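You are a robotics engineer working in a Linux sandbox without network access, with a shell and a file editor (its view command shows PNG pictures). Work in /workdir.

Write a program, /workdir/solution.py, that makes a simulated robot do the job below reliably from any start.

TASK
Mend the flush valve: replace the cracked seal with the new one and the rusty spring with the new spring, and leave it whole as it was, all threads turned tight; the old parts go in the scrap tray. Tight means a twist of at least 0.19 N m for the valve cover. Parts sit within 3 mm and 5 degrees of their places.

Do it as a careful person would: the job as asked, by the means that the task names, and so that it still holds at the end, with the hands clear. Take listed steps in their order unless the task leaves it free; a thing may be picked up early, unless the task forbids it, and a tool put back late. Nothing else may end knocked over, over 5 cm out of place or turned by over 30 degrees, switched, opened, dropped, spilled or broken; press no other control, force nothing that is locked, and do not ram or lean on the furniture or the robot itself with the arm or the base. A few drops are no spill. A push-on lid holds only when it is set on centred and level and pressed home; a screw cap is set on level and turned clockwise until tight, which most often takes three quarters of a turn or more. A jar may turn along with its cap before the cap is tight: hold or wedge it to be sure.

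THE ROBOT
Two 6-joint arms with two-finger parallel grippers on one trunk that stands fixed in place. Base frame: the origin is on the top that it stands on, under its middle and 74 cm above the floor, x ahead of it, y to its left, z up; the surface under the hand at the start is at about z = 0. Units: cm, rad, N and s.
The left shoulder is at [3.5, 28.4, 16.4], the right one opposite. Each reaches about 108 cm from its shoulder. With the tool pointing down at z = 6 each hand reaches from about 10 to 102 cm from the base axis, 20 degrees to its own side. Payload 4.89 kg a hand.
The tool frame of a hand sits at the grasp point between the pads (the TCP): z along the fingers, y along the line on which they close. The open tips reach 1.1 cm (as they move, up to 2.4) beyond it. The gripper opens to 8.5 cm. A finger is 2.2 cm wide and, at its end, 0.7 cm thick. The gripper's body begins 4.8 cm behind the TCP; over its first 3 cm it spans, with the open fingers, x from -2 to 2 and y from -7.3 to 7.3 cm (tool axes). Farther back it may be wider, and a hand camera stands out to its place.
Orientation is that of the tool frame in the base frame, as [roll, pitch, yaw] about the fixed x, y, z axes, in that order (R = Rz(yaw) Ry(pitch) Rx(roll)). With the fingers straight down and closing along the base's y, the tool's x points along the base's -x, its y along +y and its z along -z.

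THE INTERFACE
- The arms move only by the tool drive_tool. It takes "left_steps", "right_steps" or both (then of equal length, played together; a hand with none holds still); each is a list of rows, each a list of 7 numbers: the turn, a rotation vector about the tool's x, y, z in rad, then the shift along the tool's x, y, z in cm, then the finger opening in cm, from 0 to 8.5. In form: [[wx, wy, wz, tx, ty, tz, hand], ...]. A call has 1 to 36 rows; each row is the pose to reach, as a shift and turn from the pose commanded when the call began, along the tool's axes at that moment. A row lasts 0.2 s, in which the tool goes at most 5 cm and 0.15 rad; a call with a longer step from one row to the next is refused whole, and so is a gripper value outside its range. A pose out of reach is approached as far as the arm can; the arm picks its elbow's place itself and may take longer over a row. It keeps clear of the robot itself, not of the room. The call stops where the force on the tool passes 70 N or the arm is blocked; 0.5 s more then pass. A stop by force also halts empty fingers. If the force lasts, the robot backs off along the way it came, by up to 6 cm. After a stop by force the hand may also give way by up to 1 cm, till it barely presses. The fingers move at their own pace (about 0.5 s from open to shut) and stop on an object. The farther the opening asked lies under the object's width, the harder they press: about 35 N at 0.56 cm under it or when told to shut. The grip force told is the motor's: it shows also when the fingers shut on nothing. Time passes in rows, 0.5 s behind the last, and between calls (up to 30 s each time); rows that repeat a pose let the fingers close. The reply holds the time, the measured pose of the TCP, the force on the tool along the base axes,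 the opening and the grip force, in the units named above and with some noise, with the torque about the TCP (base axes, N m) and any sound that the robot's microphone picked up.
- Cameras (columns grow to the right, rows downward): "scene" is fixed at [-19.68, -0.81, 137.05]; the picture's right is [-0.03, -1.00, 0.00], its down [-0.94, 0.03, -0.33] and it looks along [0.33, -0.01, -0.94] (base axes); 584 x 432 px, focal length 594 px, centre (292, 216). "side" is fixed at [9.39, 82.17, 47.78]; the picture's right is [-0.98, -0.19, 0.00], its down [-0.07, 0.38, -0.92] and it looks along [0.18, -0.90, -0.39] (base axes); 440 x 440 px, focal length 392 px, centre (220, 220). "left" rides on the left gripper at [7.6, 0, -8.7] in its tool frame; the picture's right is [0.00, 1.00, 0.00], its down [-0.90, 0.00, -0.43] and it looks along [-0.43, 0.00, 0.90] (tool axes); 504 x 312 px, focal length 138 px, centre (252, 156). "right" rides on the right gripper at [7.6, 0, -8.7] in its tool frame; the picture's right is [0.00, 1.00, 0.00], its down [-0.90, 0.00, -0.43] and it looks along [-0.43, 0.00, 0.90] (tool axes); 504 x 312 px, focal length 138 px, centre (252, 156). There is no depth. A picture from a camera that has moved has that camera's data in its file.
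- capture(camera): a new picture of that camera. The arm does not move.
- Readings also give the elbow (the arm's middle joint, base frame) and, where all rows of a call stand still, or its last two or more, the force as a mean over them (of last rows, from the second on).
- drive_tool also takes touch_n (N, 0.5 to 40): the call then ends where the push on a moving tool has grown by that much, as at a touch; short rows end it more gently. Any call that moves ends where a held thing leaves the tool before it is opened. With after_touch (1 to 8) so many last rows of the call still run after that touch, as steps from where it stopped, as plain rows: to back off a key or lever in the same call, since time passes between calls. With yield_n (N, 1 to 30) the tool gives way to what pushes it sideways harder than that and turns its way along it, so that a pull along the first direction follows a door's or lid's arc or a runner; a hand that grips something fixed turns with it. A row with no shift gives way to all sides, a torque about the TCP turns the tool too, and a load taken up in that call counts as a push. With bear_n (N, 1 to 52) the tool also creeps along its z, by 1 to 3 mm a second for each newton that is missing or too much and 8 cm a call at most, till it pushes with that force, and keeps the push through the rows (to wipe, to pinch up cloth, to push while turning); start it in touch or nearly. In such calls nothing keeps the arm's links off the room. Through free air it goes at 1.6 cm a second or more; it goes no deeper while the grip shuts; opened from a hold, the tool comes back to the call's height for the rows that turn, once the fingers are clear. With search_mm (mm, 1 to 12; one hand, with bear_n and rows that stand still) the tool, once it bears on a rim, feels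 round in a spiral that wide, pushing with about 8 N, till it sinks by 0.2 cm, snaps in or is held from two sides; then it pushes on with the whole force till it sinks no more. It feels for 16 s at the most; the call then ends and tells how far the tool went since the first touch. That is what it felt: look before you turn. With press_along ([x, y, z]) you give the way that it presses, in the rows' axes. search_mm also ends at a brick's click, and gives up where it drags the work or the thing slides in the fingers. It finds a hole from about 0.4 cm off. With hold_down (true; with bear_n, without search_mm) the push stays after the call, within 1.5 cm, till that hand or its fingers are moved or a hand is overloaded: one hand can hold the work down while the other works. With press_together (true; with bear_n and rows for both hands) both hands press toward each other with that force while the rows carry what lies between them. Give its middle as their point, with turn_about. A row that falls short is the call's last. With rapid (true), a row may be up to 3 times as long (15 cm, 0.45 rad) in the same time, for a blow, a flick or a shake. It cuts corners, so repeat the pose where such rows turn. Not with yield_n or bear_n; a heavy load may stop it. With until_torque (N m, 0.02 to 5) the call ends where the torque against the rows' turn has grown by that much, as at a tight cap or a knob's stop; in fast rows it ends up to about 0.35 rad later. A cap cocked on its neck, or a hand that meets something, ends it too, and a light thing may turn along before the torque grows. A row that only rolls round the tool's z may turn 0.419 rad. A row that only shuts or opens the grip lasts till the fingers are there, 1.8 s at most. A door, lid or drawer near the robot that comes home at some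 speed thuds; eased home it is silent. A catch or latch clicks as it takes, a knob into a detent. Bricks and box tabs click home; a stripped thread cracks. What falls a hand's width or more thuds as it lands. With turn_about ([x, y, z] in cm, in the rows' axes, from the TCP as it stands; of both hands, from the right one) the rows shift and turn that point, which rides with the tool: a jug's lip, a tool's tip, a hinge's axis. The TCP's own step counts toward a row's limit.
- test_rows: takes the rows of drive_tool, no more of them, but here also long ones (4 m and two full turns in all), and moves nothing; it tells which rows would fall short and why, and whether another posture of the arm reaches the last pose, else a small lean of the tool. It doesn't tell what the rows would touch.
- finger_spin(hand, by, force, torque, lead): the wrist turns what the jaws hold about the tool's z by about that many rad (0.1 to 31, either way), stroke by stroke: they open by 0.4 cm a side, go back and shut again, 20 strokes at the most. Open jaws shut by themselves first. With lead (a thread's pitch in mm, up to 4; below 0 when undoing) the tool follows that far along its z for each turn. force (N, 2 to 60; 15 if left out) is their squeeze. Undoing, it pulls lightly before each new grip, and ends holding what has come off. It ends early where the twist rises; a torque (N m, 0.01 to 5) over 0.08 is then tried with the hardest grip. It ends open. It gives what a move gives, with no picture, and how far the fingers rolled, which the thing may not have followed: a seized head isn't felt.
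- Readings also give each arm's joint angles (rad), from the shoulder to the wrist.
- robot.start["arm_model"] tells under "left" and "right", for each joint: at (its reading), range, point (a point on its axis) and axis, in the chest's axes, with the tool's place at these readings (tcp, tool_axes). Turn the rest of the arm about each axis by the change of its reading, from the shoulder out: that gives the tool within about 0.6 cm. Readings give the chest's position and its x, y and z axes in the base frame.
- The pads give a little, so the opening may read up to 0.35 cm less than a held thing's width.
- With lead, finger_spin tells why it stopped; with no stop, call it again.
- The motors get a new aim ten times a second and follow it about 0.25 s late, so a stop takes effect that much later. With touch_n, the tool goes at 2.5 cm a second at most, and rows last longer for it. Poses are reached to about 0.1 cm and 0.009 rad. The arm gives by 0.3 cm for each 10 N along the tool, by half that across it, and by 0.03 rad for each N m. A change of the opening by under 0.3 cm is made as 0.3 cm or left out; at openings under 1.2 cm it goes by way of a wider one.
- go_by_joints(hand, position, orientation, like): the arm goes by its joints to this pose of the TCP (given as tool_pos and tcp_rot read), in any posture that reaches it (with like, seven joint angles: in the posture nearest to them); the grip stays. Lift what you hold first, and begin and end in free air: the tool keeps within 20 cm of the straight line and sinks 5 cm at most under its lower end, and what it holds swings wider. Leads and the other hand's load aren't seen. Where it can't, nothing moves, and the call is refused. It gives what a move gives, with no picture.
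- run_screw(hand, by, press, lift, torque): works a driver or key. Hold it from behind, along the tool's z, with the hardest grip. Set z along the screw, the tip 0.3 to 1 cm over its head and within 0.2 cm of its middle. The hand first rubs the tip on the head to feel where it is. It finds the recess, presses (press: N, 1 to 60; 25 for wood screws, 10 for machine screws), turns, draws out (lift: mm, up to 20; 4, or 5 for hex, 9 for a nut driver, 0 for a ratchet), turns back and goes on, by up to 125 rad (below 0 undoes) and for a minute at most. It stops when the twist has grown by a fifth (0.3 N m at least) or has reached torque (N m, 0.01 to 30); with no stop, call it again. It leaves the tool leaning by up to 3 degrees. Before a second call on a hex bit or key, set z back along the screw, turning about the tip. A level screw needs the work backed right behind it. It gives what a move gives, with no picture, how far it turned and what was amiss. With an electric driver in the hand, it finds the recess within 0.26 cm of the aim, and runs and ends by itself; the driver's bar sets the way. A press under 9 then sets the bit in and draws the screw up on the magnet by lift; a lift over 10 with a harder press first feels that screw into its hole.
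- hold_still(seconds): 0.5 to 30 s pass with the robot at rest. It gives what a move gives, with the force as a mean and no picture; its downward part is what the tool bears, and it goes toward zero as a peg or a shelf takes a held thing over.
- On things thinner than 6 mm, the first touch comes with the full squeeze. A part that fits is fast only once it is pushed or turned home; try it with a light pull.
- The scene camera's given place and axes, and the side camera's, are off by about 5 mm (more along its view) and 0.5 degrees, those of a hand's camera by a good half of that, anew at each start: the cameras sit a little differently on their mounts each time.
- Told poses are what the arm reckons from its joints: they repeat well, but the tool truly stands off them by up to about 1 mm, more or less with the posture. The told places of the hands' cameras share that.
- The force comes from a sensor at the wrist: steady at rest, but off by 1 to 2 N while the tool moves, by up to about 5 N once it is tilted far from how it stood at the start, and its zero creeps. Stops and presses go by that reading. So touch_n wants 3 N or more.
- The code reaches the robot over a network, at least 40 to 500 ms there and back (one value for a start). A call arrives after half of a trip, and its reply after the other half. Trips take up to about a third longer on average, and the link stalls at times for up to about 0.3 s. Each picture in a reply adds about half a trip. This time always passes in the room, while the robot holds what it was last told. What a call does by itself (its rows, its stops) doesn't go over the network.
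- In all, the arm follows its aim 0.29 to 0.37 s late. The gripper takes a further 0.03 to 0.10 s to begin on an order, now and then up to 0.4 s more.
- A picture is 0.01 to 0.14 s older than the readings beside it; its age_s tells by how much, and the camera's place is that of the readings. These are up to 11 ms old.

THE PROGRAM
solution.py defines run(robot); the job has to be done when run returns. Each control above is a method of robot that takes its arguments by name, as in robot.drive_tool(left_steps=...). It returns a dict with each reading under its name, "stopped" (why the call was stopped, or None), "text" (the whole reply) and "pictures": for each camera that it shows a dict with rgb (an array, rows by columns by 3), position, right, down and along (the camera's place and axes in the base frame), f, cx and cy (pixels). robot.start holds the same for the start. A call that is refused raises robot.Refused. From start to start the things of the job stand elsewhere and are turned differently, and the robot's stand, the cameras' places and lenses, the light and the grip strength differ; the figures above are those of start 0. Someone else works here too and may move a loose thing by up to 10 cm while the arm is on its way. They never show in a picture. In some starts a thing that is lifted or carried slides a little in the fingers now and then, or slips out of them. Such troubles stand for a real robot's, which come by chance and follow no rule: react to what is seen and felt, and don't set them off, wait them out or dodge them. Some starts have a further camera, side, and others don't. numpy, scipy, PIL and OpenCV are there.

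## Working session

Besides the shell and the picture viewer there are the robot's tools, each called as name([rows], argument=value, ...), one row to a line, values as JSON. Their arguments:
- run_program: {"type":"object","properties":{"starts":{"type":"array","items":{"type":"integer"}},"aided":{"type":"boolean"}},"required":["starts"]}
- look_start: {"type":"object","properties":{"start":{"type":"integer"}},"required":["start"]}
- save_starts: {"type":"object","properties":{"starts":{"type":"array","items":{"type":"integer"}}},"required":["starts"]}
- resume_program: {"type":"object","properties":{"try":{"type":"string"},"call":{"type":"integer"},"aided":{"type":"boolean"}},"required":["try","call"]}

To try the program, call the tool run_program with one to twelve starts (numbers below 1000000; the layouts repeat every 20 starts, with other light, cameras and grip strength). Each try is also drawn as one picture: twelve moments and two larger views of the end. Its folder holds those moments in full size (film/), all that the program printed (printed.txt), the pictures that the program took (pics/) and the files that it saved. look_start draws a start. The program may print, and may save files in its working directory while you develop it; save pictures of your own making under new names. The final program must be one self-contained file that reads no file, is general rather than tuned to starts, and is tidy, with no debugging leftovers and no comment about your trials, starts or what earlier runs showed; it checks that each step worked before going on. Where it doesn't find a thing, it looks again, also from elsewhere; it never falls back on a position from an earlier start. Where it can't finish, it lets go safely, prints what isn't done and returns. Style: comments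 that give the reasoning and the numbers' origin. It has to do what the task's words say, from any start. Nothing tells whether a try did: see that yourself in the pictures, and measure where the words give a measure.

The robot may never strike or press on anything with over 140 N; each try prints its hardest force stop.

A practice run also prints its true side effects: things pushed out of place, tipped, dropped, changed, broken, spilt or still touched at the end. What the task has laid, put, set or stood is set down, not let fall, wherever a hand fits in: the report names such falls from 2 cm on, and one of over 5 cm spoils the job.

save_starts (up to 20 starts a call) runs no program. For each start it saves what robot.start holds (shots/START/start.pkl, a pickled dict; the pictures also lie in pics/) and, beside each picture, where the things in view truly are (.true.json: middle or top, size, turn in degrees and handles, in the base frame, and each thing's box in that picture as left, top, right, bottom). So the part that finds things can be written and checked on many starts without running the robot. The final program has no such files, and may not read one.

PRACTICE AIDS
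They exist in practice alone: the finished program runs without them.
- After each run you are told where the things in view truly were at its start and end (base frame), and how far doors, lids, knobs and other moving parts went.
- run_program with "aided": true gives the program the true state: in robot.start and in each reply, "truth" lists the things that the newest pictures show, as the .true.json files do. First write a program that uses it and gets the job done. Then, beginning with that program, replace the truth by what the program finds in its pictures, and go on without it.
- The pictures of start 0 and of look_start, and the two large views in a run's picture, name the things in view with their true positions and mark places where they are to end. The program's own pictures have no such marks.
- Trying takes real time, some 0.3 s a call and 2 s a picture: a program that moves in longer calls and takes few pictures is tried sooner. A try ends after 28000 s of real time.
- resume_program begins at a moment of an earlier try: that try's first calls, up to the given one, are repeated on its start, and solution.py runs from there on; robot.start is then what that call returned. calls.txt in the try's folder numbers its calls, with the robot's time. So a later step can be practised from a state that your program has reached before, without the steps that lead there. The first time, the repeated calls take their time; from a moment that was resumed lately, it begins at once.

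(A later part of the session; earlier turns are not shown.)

```bash
cd /workdir && wc -l src/*.py dev/*.py && cat src/a_head.py src/b_vision.py
```

```text
  149 src/a_head.py
  218 src/b_vision.py
  282 src/c_arm.py
  691 src/d_job.py
   43 dev/a1.py
   28 dev/a2.py
   55 dev/base.py
   18 dev/e1.py
   13 dev/e2.py
   13 dev/e3.py
   12 dev/e4.py
   29 dev/e5.py
   20 dev/e6.py
   43 dev/fake.py
   17 dev/mont.py
   17 dev/pic.py
   26 dev/replay.py
   15 dev/show.py
   22 dev/slides.py
   22 dev/t1.py
   12 dev/t2.py
   11 dev/tests.py
   27 dev/wrap.py
   42 dev/x1.py
   16 dev/x2.py
 1841 total
"""Mend the flush valve: strip it, scrap the old seal and spring, and build it up with the new ones.

The valve is a stack on one upright stem. From below, as its leaflet draws it: seal, piston,
strainer, spring, spring retainer, a screwed cover and a pushed-on button. The stem is longer than
the fingers, so the rings are held with the hand leaning, which also puts the hand's camera right
over their bore. Cover and button are held from straight above, to be turned and pressed.

Units are cm, rad, N and s, in the base frame. A pose is (x, y, z, bearing, lean) of the TCP: the
bearing is the side that the hand's camera is on, the lean tips the fingers toward that side.
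"""
import cv2
import numpy as np
from scipy.optimize import least_squares
from scipy.spatial.transform import Rotation

UP = np.array([0.0, 0.0, 1.0])
RISE = np.array([0.0, 0.0, 1.0, 0.0, 0.0])
ROLL = np.array([0.0, 0.0, 0.0, 1.0, 0.0])

# Measures of the things themselves; where they stand is always found in the pictures.
PLATE = (12.0, 9.0, 0.8)            # the valve's blue foot: length, width, height
BOLTS = np.array([[a * 4.8, b * 3.3, 1.05] for a in (-1, 1) for b in (-1, 1)])  # heads, from its middle
STEM_TOP = 17.5
OVER_STEM = STEM_TOP + 1.6          # clear of it, even for a part that has slid down in the fingers
PITCH = 0.2                         # of the cover's thread
THREAD = 0.6                        # its length: three turns
TRAY = (14.0, 11.0, 3.0)
TRAY_FLOOR = 0.4
LEAFLET = (42.0, 15.0, 26.5)        # an A3 card that slopes at 60 degrees: width, depth, height

# The task asks for 0.19 N m. The thread's friction and the sensor's noise are each about 0.05 N m.
TIGHT = 0.19 + 0.05 + 0.05

# From the robot's description.
EYE = np.array([7.6, 0.0, -8.7])    # the hand's camera, in the tool's frame
WIDE = 8.5                          # full opening
PAD = 1.1                           # half a finger's width
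MAX_ROWS = 36
FAST, TURN_STEP, ROLL_STEP = 4.5, 0.14, 0.41    # a row's step, each just inside its limit
BRISK = 0.5                         # the step that touch_n allows (2.5 cm/s)
GENTLE = 0.12                       # a stop comes 0.3 s late: 0.2 cm or about 6 N more at this step
LEAN = np.radians(38)               # puts the camera plumb over the fingertips: atan(8.3 / 10.6)
TIP_FROM, TIP_TO = np.radians([55, -35])    # a quarter turn in which wrist and camera both clear the bench
BEARINGS = np.radians(np.arange(0, 360, 15))
TIME_LIMIT = 1500                   # robot's seconds; about four times what the job needs


class Setback(Exception):
    """A step didn't work, and may be tried again."""


class Slipped(Setback):
    """The part that was held has left the fingers."""


class Missed(Setback):
    """The part wasn't between the fingers when they shut."""


class NoWay(Setback):
    """This arm has no clear way to where it is needed."""


class GiveUp(Exception):
    """The job can't be finished."""


# ---------------------------------------------------------------------------------- geometry

def heading(angle):
    """The level unit vector(s) at that angle from the base's x."""
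    return np.stack([np.cos(angle), np.sin(angle), np.zeros_like(angle, dtype=float)], -1)


def wrap(angle):
    return (angle + np.pi) % (2 * np.pi) - np.pi


def at_height(point, z):
    return np.array([point[0], point[1], z], float)


def apart(a, b):
    """The level distance between points."""
    return np.linalg.norm(np.asarray(a)[..., :2] - np.asarray(b)[..., :2], axis=-1)


def turned(points, yaw):
    return Rotation.from_euler("z", yaw).apply(points)


def tool_axes(pose):
    """The tool's axes, as columns, for one pose or many."""
    pose = np.asarray(pose, float)
    side, lean = heading(pose[..., 3]), pose[..., 4, None]
    x = np.cos(lean) * side + np.sin(lean) * UP
    z = np.sin(lean) * side - np.cos(lean) * UP
    return np.stack([x, np.cross(z, x), z], -1)


def pose_for(point, held_at, bearing, lean):
    """The pose that brings held_at (tool's frame) to the point."""
    pose = np.array([0, 0, 0, bearing, lean], float)
    pose[:3] = point - tool_axes(pose) @ held_at
    return pose


def between(start, end, step, turn_step):
    """Evenly spaced poses after start, up to and with end."""
    change = end - start
    count = int(np.ceil(max(np.linalg.norm(change[:3]) / step, np.linalg.norm(change[3:]) / turn_step, 1)))
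    return [start + change * k / count for k in range(1, count + 1)]


def tip_reach(gap):
    """How far the fingertips stand beyond the TCP: they swing on 5.7 cm links, 2.4 shut, 1.1 open."""
    return 2.4 - 5.7 + np.sqrt(5.7 ** 2 - (gap / 2 - 0.55) ** 2)


def plane(middle, reach, step):
    """A square, level grid of points round the middle; the first index runs along x."""
    line = np.arange(-round(reach / step), round(reach / step) + 1) * step
    x, y = np.meshgrid(line, line, indexing="ij")
    return np.stack([x, y, np.zeros_like(x)], -1) + middle


class Solid:
    """An upright box with rounded corners; with no length and width it is a cylinder."""

    def __init__(self, middle, top, radius=0.0, size=(0.0, 0.0), yaw=0.0, bottom=0.0):
        self.middle, self.half = at_height(middle, 0), np.array(size[:2]) / 2
        self.top, self.bottom, self.radius, self.yaw = top, bottom, radius, yaw

    def level_distance(self, points):
        sides = heading(np.array([self.yaw, self.yaw + np.pi / 2]))
        out = np.abs((points - self.middle) @ sides.T) - self.half
        return np.linalg.norm(np.maximum(out, 0), axis=-1) + np.minimum(out.max(-1), 0) - self.radius

    def distance(self, points):
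        level = self.level_distance(points)
        plumb = np.maximum(points[..., 2] - self.top, self.bottom - points[..., 2])
        return np.hypot(np.maximum(level, 0), np.maximum(plumb, 0)) + np.minimum(np.maximum(level, plumb), 0)

    def outline(self):
        rays = heading((np.arange(16) + 0.5) * np.pi / 8)
        ring = self.middle + turned(np.sign(rays) * [*self.half, 0] + self.radius * rays, self.yaw)
        return np.vstack([ring + self.bottom * UP, ring + self.top * UP])


# ------------------------------------------------------------------------------------ seeing
# A tone is (log red/green, log blue/green, log green), less that of the bench's green mat in the
# same picture, which takes out brightness and colour cast. Each test lies about midway between
# the tone noted beside it and the tones of the other things.

def mat(tone):
    return np.hypot(tone[..., 0], tone[..., 1]) < 0.11


def grey(tone):             # (0.22, 0.14), at any brightness
    return (np.hypot(tone[..., 0] - 0.22, tone[..., 1] - 0.14) < 0.2) & ~mat(tone)


def white(tone):            # strainer and leaflet: (0.2, 0.13, 0.45)
    return grey(tone) & (tone[..., 2] > 0.12)


def red(tone):              # new seal: (1.15, 0.05, -0.7)
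    return (tone[..., 0] > 0.6) & (tone[..., 1] > -0.12)


def orange(tone):           # tray: (0.8, -0.3, -0.1)
    return (tone[..., 0] > 0.5) & (tone[..., 1] < -0.02) & (tone[..., 1] > -tone[..., 0])


def brass(tone):            # piston: (0.43, -0.9, -0.5)
    return (tone[..., 0] > 0.15) & (tone[..., 1] < -0.3) & (tone[..., 1] < -tone[..., 0])


def rust(tone):             # old spring: (0.5, -0.07, -0.9)
    return (tone[..., 0] > 0.28) & (tone[..., 0] < 0.8) & (np.abs(tone[..., 1]) < 0.3) & (tone[..., 2] < -0.3)


def blue(tone):             # retainer: (-0.34, 0.7, -0.4)
    return (tone[..., 1] - tone[..., 0] > 0.65) & (tone[..., 2] < 0.1)


def navy(tone):             # the valve's plate: (0, 0.42, -0.4)
    return (tone[..., 1] - tone[..., 0] > 0.15) & (tone[..., 1] > 0.2) & (tone[..., 2] < -0.08)


def disc_kernel(radius):
    size = 2 * int(round(radius)) + 1
    return cv2.getStructuringElement(cv2.MORPH_ELLIPSE, (size, size))


def corrected(axes, eye, mount):
    """A camera's axes and place, given how it is turned (3) and shifted (3) on its mount."""
    return Rotation.from_rotvec(mount[:3]).as_matrix() @ axes, eye + mount[3:6] @ axes


class View:
    """One picture, read by asking what it shows at points of the room."""

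    def __init__(self, picture, mount=np.zeros(6)):
        self.told = np.array([picture["right"], picture["down"], picture["along"]]), np.array(picture["position"])
        self.axes, self.eye = corrected(*self.told, mount)
        self.focal, self.centre = picture["f"], np.array([picture["cx"], picture["cy"]]) - 0.5
        # The 8 keeps the grain of dark pixels from swamping their hue.
        r, g, b = cv2.split(np.log(cv2.GaussianBlur(np.float32(picture["rgb"]), (0, 0), 0.6) + 8))
        self.tone = cv2.merge([r - g, b - g, g])
        self.covered = np.zeros(g.shape, np.uint8)
        bench = self.tones(plane([30, 0, 0], 45, 1.0)).reshape(-1, 3)
        green = bench[(bench[:, 0] < -0.04) & (bench[:, 1] < -0.04) & (bench[:, 0] + bench[:, 1] < -0.22)]
        if len(green) < 50:
            raise Setback("a picture doesn't show the bench")
        self.tone -= np.median(green, axis=0)

    def project(self, points):
        """Pixels of the points; what is behind the camera lands far outside the picture."""
        local = (points - self.eye) @ self.axes.T
        return np.clip(local[..., :2] / np.maximum(local[..., 2:], 1e-3) * self.focal + self.centre, -2e4, 2e4)

    def sample(self, image, points, outside=0.0):
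        """The image's values at a table (rows by columns by 3) of points."""
        return cv2.remap(image, np.float32(self.project(points)), None, cv2.INTER_LINEAR, borderValue=outside)

    def tones(self, points):
        return self.sample(self.tone, points)

    def shade(self, mask, outline):
        """Mark in the mask what a convex body hides, with 2 px for the picture's blur."""
        outline = outline[(outline - self.eye) @ self.axes[2] > 1]
        if len(outline) > 2:
            hull = cv2.convexHull(np.int32(np.round(self.project(outline))))
            cv2.fillConvexPoly(mask, hull, 1)
            cv2.polylines(mask, [hull], True, 1, 3)

    def shows(self, points, solids=()):
        """Which points are in the picture, and behind neither the hand nor one of the solids."""
        mask = self.covered.copy()
        for solid in solids:
            self.shade(mask, solid.outline())
        return self.sample(mask, points, outside=1) == 0

    def evidence(self, colour):
        """1 where the colour shows, -1 where the mat does, 0 where something else is in the way."""
        return (np.float32(colour(self.tone)) - mat(self.tone)) * (1 - self.covered)


def find_rectangle(views, colour, size, middle, reach):
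    """Middle and yaw of a level rectangle of that colour, at the height of middle, or None."""
    step = 0.5 if reach > 25 else 0.25
    grid = plane(middle, reach, step)
    layers = [view.sample(view.evidence(colour), grid) for view in views]
    evidence, seen = np.mean(layers, axis=0), np.float32(np.max(layers, axis=0) > 0.5)
    around = plane(np.zeros(3), np.hypot(*size[:2]) / 2 + 1.5, step)
    best, found = 0.0, None
    for yaw in np.radians(np.arange(0, 180, 5)):
        out = Solid(np.zeros(3), 0, size=size, yaw=yaw).level_distance(around)
        inside, wider = (np.float32(np.clip((edge - out) / step + 0.5, 0, 1)) for edge in (0, 1.5))
        score = cv2.filter2D(evidence, -1, 2 * inside - wider, borderType=cv2.BORDER_CONSTANT)
        # Much of it may be hidden, but a fifth has to show.
        score[cv2.filter2D(seen, -1, inside / inside.sum(), borderType=cv2.BORDER_CONSTANT) < 0.2] = 0
        if score.max() > best:
            best, found = score.max(), (at_height(grid.reshape(-1, 3)[score.argmax()], 0), yaw)
    return found


def find_leaflet(views):
    """Middle of the leaflet and the way its face rises, or None: white on the face, none round it."""
    width, depth, height = LEAFLET
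    face = [(s, w) for s in (0.07, 0.5, 0.93) for w in (-0.46, -0.23, 0, 0.23, 0.46)]
    rim = [(s, w) for s in (0.1, 0.5, 0.9) for w in (-0.55, 0.55)]
    rim += [(s, w) for s in (-0.07, 1.07) for w in (-0.4, 0, 0.4)]
    up, across = np.array(face + rim).T[:, :, None]
    weights = np.r_[np.ones(len(face)) / len(face), -0.5 * np.ones(len(rim)) / len(rim)]
    images = [cv2.GaussianBlur(view.evidence(white), (0, 0), 3) for view in views]

    def best_of(xs, ys, yaws):
        places = np.stack(np.meshgrid(xs, ys, [0.0]), -1).reshape(-1, 1, 3)
        results = []
        for yaw in yaws:
            shape = (up - 0.5) * depth * heading(yaw) + across * width * heading(yaw + np.pi / 2) + up * height * UP
            score = sum(view.sample(image, places + shape) @ weights for view, image in zip(views, images))
            results.append((score.max(), *places[score.argmax(), 0, :2], yaw))
        return max(results)

    _, x, y, yaw = best_of(np.arange(-36, 85, 3), np.arange(-66, 67, 3), np.radians(np.arange(0, 360, 12)))
    # From above it looks much the same turned round, so the finer search tries both ways.
    near = np.linspace(-1, 1, 21)
    score, x, y, yaw = best_of(x + 10 * near, y + 10 * near, np.r_[yaw + 0.35 * near, yaw + np.pi + 0.35 * near])
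    # Bare mat scores below 0, and each picture with the whole card in it adds about 1.
    return (np.array([x, y, 0]), yaw) if score > 0.5 else None


def find_bolt(view, guess):
    """The pixel of a bolt's head (1 cm across, pale on the dark plate) near the guess, or None."""
    step, reach = 0.05, 1.0
    grid = plane(guess, reach + 1.1, step)
    radius = apart(plane(np.zeros(3), 1.1, step), np.zeros(3))
    head, round_it = radius < 0.5, (radius > 0.75) & (radius < 1.05)
    tones = view.tones(grid)
    light = np.exp(tones[..., 0] + tones[..., 2])
    match = cv2.matchTemplate(light, np.float32(head / head.sum() - round_it / round_it.sum()), cv2.TM_CCORR)
    i, j = np.unravel_index(match.argmax(), match.shape)
    window = np.s_[i:i + len(radius), j:j + len(radius)]
    if match.max() < 0.2 or navy(tones[window])[round_it].mean() < 0.8 or not view.shows(grid[window])[head].all():
        return None
    weight = np.maximum(light[window] - np.median(light[window][round_it]) - 0.3 * match.max(), 0) * (radius < 0.85)
    return view.project(np.tensordot(weight, grid[window], 2) / weight.sum())


def find_circle(view, guess, radii, reach):
    """The middle of level, concentric edges near the guess, and how clear the outer ones are (0 to 1).

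    It wants the same change of tone all the way round. Each change is capped, so that a highlight
    on chrome counts for no more than a plain edge; hue counts double, being steadier than light.
    """
    step = 0.04
    margin = int(np.ceil(max(radii) / step)) + 1
    grid = plane(guess, reach + margin * step, step)
    image = cv2.GaussianBlur(view.tones(grid) * np.float32([2, 2, 1]), (0, 0), 1.2)
    slope = np.array(np.gradient(image, step, axis=(0, 1)))
    slope *= (view.shows(grid) / (np.sqrt((slope ** 2).sum((0, 3))) + 1.0))[..., None]
    size = len(grid) - 2 * margin
    rays = heading(np.arange(48) * np.pi / 24)[:, :2]
    outward = [ray[0] * slope[0] + ray[1] * slope[1] for ray in rays]
    edges = []
    for radius in radii:
        corners = margin + np.round(rays * radius / step).astype(int)
        ring = sum(out[i:i + size, j:j + size] for out, (i, j) in zip(outward, corners))
        edges.append(np.linalg.norm(ring, axis=-1) / len(rays))
    score = sum(edge ** 2 * np.sqrt(radius) for edge, radius in zip(edges, radii))
    i, j = np.unravel_index(score.argmax(), score.shape)
    clear = max(edge[i, j] for edge, radius in zip(edges, radii) if radius > 0.6 * max(radii))
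    return grid[i + margin, j + margin], clear


def find_blobs(view, part, near, reach, solids):
    """Patches on the bench that could be the part, as (doubt, place, outline), likeliest first."""
    step = 0.25 if reach > 25 else 0.125
    grid = plane(at_height(near, 0.75 * part.height), reach, step)
    tones, shown = view.tones(grid), view.shows(grid, solids)
    mask = cv2.morphologyEx(np.uint8(part.colour(tones) & shown), cv2.MORPH_CLOSE, disc_kernel(0.4 / step))
    ground = mat(tones) | navy(tones) | orange(tones)
    blobs = []
    for contour in cv2.findContours(mask, cv2.RETR_EXTERNAL, cv2.CHAIN_APPROX_SIMPLE)[0]:
        hull = cv2.convexHull(contour)
        (j, i), sides, _ = cv2.minAreaRect(hull)
        place = grid[0, 0] + np.array([i, j, 0]) * step
        # Seen at a slant, the part's side adds to its top.
        side = part.height * apart(place, view.eye) / (view.eye[2] - place[2])
        area = (cv2.contourArea(hull) + cv2.arcLength(hull, True) / 2) * step ** 2
        top = np.pi * part.width ** 2 / 4
        misfit = max(np.log(top / (area + 1e-6)), np.log((area + 1e-6) / (top + side * part.width)), 0)
        if misfit > 1.2 or max(sides) * step > 1.3 * np.hypot(part.width, part.height) + side:
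            continue
        filled = cv2.fillConvexPoly(np.zeros_like(mask), hull, 1)
        border = cv2.dilate(filled, disc_kernel(1.0 / step)) > cv2.dilate(filled, disc_kernel(0.4 / step))
        # A piece of something larger has no bare ground round it.
        alone = (ground & view.shows(grid))[border].mean()
        if alone > 0.45:
            doubt = misfit + 2 * (1 - alone) + apart(place, near) / (3 * reach)
            blobs.append((doubt, at_height(place, 0), grid[hull[:, 0, 1], hull[:, 0, 0]]))
    return sorted(blobs, key=lambda blob: blob[0])
```

```bash
cd /workdir && cat src/c_arm.py
```

```text
# ------------------------------------------------------------------------------ parts and arms

class Part:
    """A round part of the valve. Its place is the middle of whatever side it rests on."""

    def __init__(self, name, width, height, seat, colour, where="stem", bore=0.9, lean=LEAN):
        self.name, self.width, self.height, self.bore = name, width, height, bore
        self.seat = seat            # the height of its underside in the whole valve
        self.colour = colour
        self.lean = lean            # of the hand that takes it off the stem or puts it on
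        self.opening = width + 1.4
        self.where = where          # "stem", "bench", "hand" or "tray"
        self.place = None
        self.sure = False           # whether it is known to be at that place still
        self.upright = True         # false from a fall on, till it is seen the right way up
        self.lying = None           # the heading of its axis while it is on its side

    @property
    def profile(self):
        """Its length and height as it rests."""
        return (self.width, self.height) if self.lying is None else (self.height, self.width)

    @property
    def radii(self):
        """Of the edges that it shows from above: its bore and its rim, which may be rounded."""
        return np.r_[self.bore / 2 + np.array([-0.08, 0]), self.width / 2 + np.linspace(-0.24, 0.08, 5)]

    def hold(self, lean):
        """Where its place is to be in the tool's frame.

        The pads' lowest corner stays 0.2 cm (twice the arm's error) over what is below, and at most
        a pad's length (3.7 cm) under its top. Its axis halves the pads 0.6 cm up, at a ring's middle.
        """
        ahead = (min(0.6 / max(np.tan(lean), 0.1), 2 * PAD * np.cos(lean)) - 0.6 * np.tan(lean)) / 2
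        corner = np.array([-PAD, 0, tip_reach(self.width)])
        return corner + np.array([ahead, 0, -max(0.2, self.profile[1] - 3.7)]) @ tool_axes([0, 0, 0, 0, lean])

    def solid(self):
        across = self.width if self.lying is None else np.hypot(self.width, self.height)
        return Solid(self.place, self.place[2] + self.profile[1], across / 2 + 0.1)


class Arm:
    """One arm: its moves, the room that it takes up, and its camera."""

    def __init__(self, robot, side):
        self.robot, self.side = robot, side
        self.mirror = np.array([1, 1 if side == "right" else -1, 1])
        self.base = np.add(robot.start["chest position"], robot.start["arm_model"][side]["point"][0])
        self.load, self.hold, self.load_width = None, None, 0.0
        self.opening = WIDE
        self.mount, self.bolts, self.stems = np.zeros(6), [], None
        self.tips = {}      # where the stem's tip was seen to be, by the leaning hand's bearing
        self.reply = robot.start
        self.axes = self.read_axes()

    def read(self, name):
        return np.array(self.reply[f"{self.side}_{name}"], float)

    def read_axes(self):
        return Rotation.from_euler("xyz", self.read("tcp_rot")).as_matrix()

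    @property
    def pose(self):
        x, y, z = self.axes.T
        return np.array([*self.read("tool_pos"), np.arctan2(y[0], -y[1]), np.arctan2(x[2], -z[2])])

    def load_place(self):
        return self.read("tool_pos") + self.read_axes() @ self.hold

    def in_tool(self, point):
        return (point - self.read("tool_pos")) @ self.read_axes()

    # Moving

    def rows_for(self, poses, openings=None):
        poses = np.array(poses)
        turns = Rotation.from_matrix(self.axes.T @ tool_axes(poses)).as_rotvec()
        for before, turn in zip(turns, turns[1:]):
            if np.linalg.norm(turn - before) > np.pi:       # past half a turn the vector must not flip
                turn *= 1 - 2 * np.pi / np.linalg.norm(turn)
        return np.c_[turns, (poses[:, :3] - self.read("tool_pos")) @ self.axes, openings or [self.opening] * len(poses)]

    def send(self, rows, **options):
        """Play the rows, and tell whether the touch or twist that was asked for ended them."""
        if self.reply["time_s"] > TIME_LIMIT:
            raise GiveUp("it has taken too long")
        try:
            self.reply = self.robot.drive_tool(**{f"{self.side}_steps": np.array(rows, float).tolist()}, **options)
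        except self.robot.Refused as refusal:
            raise NoWay(f"a move was refused: {refusal}") from None
        # Rows count from the commanded axes, which no reading tells. So they are reckoned along, and
        # drawn toward the readings, which scatter round them by 0.009 rad; a stop sets them anew.
        reckoned = self.axes @ Rotation.from_rotvec(rows[-1][:3]).as_matrix()
        off = Rotation.from_matrix(reckoned.T @ self.read_axes()).as_rotvec()
        self.axes = reckoned @ Rotation.from_rotvec(off * (1 if np.linalg.norm(off) > 0.03 else 0.1)).as_matrix()
        if self.load and self.read("finger_gap") < self.load_width - 0.5:
            raise Slipped(f"the {self.load.name} has slipped out of the fingers")
        if any("out of reach" in key for key in self.reply):
            raise NoWay(f"the {self.side} arm fell short of a pose")
        if self.reply["stopped"] and not options:
            raise Setback(self.reply["stopped"])
        return bool(self.reply["stopped"])

    def move(self, *poses, step=FAST, opening=None, **options):
        """Go straight from pose to pose. Corners are given twice, since the arm lags and would cut them.

        A new opening is taken after the first pose, where the fingers are clear of what they let go.
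        """
        start, path, openings = self.pose, [], []
        start[3] = poses[0][3] - wrap(poses[0][3] - start[3])
        for pose in poses:
            path += path[-1:] + between(start, pose, step, TURN_STEP)
            openings += [self.opening] * (len(path) - len(openings))
            start, self.opening = pose, self.opening if opening is None else opening
        return any(self.send(self.rows_for(path[k:k + MAX_ROWS], openings[k:k + MAX_ROWS]), **options)
                   for k in range(0, len(path), MAX_ROWS))

    def plumb(self, *legs, **options):
        """Go straight up or down, by legs of (rise, step)."""
        path = [self.pose]
        for rise, step in legs:
            path += between(path[-1], path[-1] + rise * RISE, step, TURN_STEP)
        return any(self.send(self.rows_for(path[k:k + MAX_ROWS]), **options) for k in range(1, len(path), MAX_ROWS))

    def roll(self, angle, rise=0.0, step=ROLL_STEP, **options):
        """Turn the upright hand about its axis, anticlockwise from above for angles over 0."""
        count = max(int(np.ceil(abs(angle) / step)), 1)
        shares = np.arange(1, min(count, MAX_ROWS) + 1) / count
        return self.send([[0, 0, -angle * s, 0, 0, -rise * s, self.opening] for s in shares], **options)

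    def set_fingers(self, opening):
        self.opening = opening
        self.send([[0, 0, 0, 0, 0, 0, opening]])

    def settle(self):
        """Wait a row, since the arm is still up to 0.1 cm short of its pose when a long move ends."""
        self.set_fingers(self.opening)

    def grip(self, part, place):
        """Take hold of the part at that place, and check by the opening that it is there."""
        hold = self.in_tool(place) * [1, 0, 1]      # the fingers draw it to their middle
        self.set_fingers(0.0)
        width = float(self.read("finger_gap"))
        if abs(width - part.width) > 0.35:
            self.set_fingers(part.opening)
            raise Missed(f"the fingers shut to {width:.1f} cm, so they haven't got the {part.name}")
        self.load, self.hold, self.load_width = part, hold, width
        part.where = "hand"

    def release(self, where, opening=None):
        part, place = self.load, self.load_place()
        part.where, part.place, part.sure, self.load = where, place, True, None
        self.set_fingers(opening or part.opening)

    def reaches(self, poses):
        """Whether the robot finds the way in reach and clear of itself."""
        start, path = self.pose, []
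        for pose in poses:
            path += between(start, pose, 30, 0.6)
            start = pose
        try:
            reply = self.robot.test_rows(**{f"{self.side}_steps": self.rows_for(path).tolist()})
        except self.robot.Refused:
            return False
        return "fall short" not in reply["text"]

    # The room that it takes up

    def links(self, poses):
        """Balls round wrist and forearm, their radii, the last joint's angle, and the reach to spare.

        By the arm model: the wrist's middle lies 24.2 cm behind the TCP and 13.4 cm beside the
        arm's plane, the joint before it 10 cm further back; upper arm 42.5 cm, forearm 39.2 cm.
        The left arm is reckoned as the mirror image of the right.
        """
        axes = tool_axes(poses)
        x, z = axes[..., 0] * self.mirror, axes[..., 2] * self.mirror
        wrist = (poses[:, :3] - self.base) * self.mirror - 24.2 * z
        span = np.hypot(wrist[:, 0], wrist[:, 1])
        ahead = heading(np.arctan2(wrist[:, 1], wrist[:, 0]) - np.arcsin(13.4 / np.maximum(span, 13.4)))
        aside = np.cross(UP, ahead)
        pivot = np.cross(z, aside)
        pivot /= np.linalg.norm(pivot, axis=1, keepdims=True)
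        end = wrist - 10 * pivot - 13.4 * aside
        length = np.linalg.norm(end, axis=1)
        slope = np.arctan2(end[:, 2], (end * ahead).sum(1))
        slope += np.arccos(np.clip((42.5 ** 2 + length ** 2 - 39.2 ** 2) / (2 * 42.5 * length), -1, 1))
        elbow = 42.5 * (np.cos(slope)[:, None] * ahead + np.sin(slope)[:, None] * UP)
        balls = [wrist, wrist - 3 * z, wrist - 5 * pivot, wrist - 11 * pivot, end + 7 * aside, end - 2 * aside]
        balls += [end + share * (elbow - end) for share in np.linspace(0.1, 1, 7)]
        twist = np.arctan2((np.cross(x, pivot) * z).sum(1), -(pivot * x).sum(1))
        # To the folded or stretched arm, or to the last joint's stop at 3.05 rad (0.1 rad counts as 1 cm).
        spare = np.min([span - 15.5, length - 13, 81 - length, 10 * (3.05 - np.abs(twist))], axis=0)
        return np.stack(balls, 1) * self.mirror + self.base, np.full(len(balls), 5.5), twist, spare

    def raised(self, pose, height):
        """The pose lifted to that height, or as far toward it as is in easy reach."""
        poses = np.linspace(pose, pose + (height - pose[2]) * RISE, 16)
        return poses[max(np.flatnonzero(self.links(poses)[3] > 1), default=0)]

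    def hand_balls(self, opening):
        """Balls (x, y, z, radius) that fill fingers, gripper and camera, in the tool's frame."""
        tip, half = tip_reach(opening), opening / 2
        finger = [(x, half + 0.4, tip - back, 0.5) for x in (-0.7, 0.7) for back in (0.45, 1.4)]
        finger += [(0, half + 0.9, tip - 2.8, 1.3), (0, half + 1.3, tip - 4.6, 1.7), (0, half + 1.2, tip - 6.4, 2.0),
                   (0, half / 2 + 2.6, -8.0, 2.3)]
        body = [(0, 0, -6.8, 2.0), (0, 0, -11, 4.2), (-3.6, 0, -9.5, 2.4), (0, 0, -15, 4.6), (0, 0, -19.5, 4.8),
                (8.2, 0, -10, 2.2), (5.5, 0, -11.5, 1.5)]
        return np.array(finger + [(x, -y, z, r) for x, y, z, r in finger] + body)

    def clearance(self, poses, opening, solids):
        """For each pose, the gap between arm or load and the nearest solid; -99 where the pose can't be had."""
        poses, hand = np.array(poses), self.hand_balls(opening)
        if self.load:
            hand = np.vstack([hand, [*self.hold, self.load.width / 2]])
        links, radii, _, spare = self.links(poses)
        balls = np.concatenate([poses[:, None, :3] + hand[:, :3] @ tool_axes(poses).transpose(0, 2, 1), links], 1)
        radii = np.r_[hand[:, 3], radii]
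        gaps = np.min([solid.distance(balls) for solid in solids], axis=0) - radii
        # Only the fingers may come close to the bench itself.
        aloft = (balls[..., 2] - radii > 0.5) | (np.r_[hand[:, 2], np.full(links.shape[1], -99)] > -6)
        return np.where((spare > 0) & aloft.all(1), gaps.min(1), -99)

    # Its camera

    def view(self, picture):
        """The picture as a View, with the hand's own outline marked as covered."""
        view = View(picture, self.mount)
        opening = float(self.read("finger_gap"))
        tip, half = tip_reach(opening), opening / 2
        slices = [(PAD, half, half + 0.8, tip), (1.4, half, half + 2.6, tip - 3.6), (2.0, half - 1, half + 3.4, tip - 6),
                  (2.0, 0, 6.5, -8.5)]
        pieces = [[(x, sign * y, z) for wide, *ys, z in pair for x in (-wide, wide) for y in ys]
                  for pair in zip(slices, slices[1:]) for sign in (-1, 1)]
        pieces.append([(x, y, z) for wide, z in ((2.0, -4.8), (4.0, -8.5)) for x in (-wide, wide) for y in (-4, 4)])
        for piece in pieces:
            view.shade(view.covered, self.read("tool_pos") + np.array(piece) @ self.read_axes().T)
        return view

    def look(self):
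        self.settle()
        return self.view(self.robot.capture(camera=self.side)["pictures"][self.side])

    def learn(self, view, middle, yaw):
        """Add the bolts that the view shows, and fit the camera's mount and the valve's axis to all so far.

        The axis is fitted once for the upright hand and once for the leaning one, because the arm
        truly stands off its readings by up to 0.1 cm, according to its posture. Returns the plate's yaw.
        """
        leaning = int(self.pose[4] > LEAN / 2)
        for index, guess in enumerate(middle + turned(BOLTS, yaw)):
            pixel = find_bolt(view, guess)
            if pixel is not None:
                self.bolts.append((view.told, leaning, index, (pixel - view.centre) / view.focal))

        def misfit(x):
            # All in units of their spread: mount 0.005 rad and 0.3 cm, postures 0.05 cm, bolts 0.15 px.
            errors = [x[:3] / 0.005, x[3:6] / 0.3, (x[6:8] - x[8:10]) / 0.05, x[6:8] - middle[:2], x[10:] - yaw]
            corners = turned(BOLTS, x[10])
            for told, posture, k, ray in self.bolts:
                axes, eye = corrected(*told, x)
                local = axes @ (at_height(x[6 + 2 * posture:], 0) + corners[k] - eye)
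                errors.append((local[:2] / local[2] - ray) * view.focal / 0.15)
            return np.concatenate(errors)

        fit = least_squares(misfit, np.r_[self.mount, middle[:2], middle[:2], yaw], loss="soft_l1", f_scale=1.5).x
        self.mount, self.stems = fit[:6], (at_height(fit[6:], 0), at_height(fit[8:], 0))
        return fit[10]

    def tips_at(self, bearing):
        return self.tips.setdefault(int(np.argmin(np.abs(wrap(BEARINGS - bearing)))), [])

    def stem(self, part, z, bearing=None):
        """The point of the valve's axis at that height, for the posture in which the part is held.

        Best is the tip itself, seen from the very pose in which a ring is later seen in the hand:
        then the errors of arm and camera are the same in both, and cancel.
        """
        tips = self.tips_at(self.pose[3] if bearing is None else bearing)
        return at_height(np.median(tips, axis=0) if tips and part.lean else self.stems[int(part.lean > 0)], z)
```

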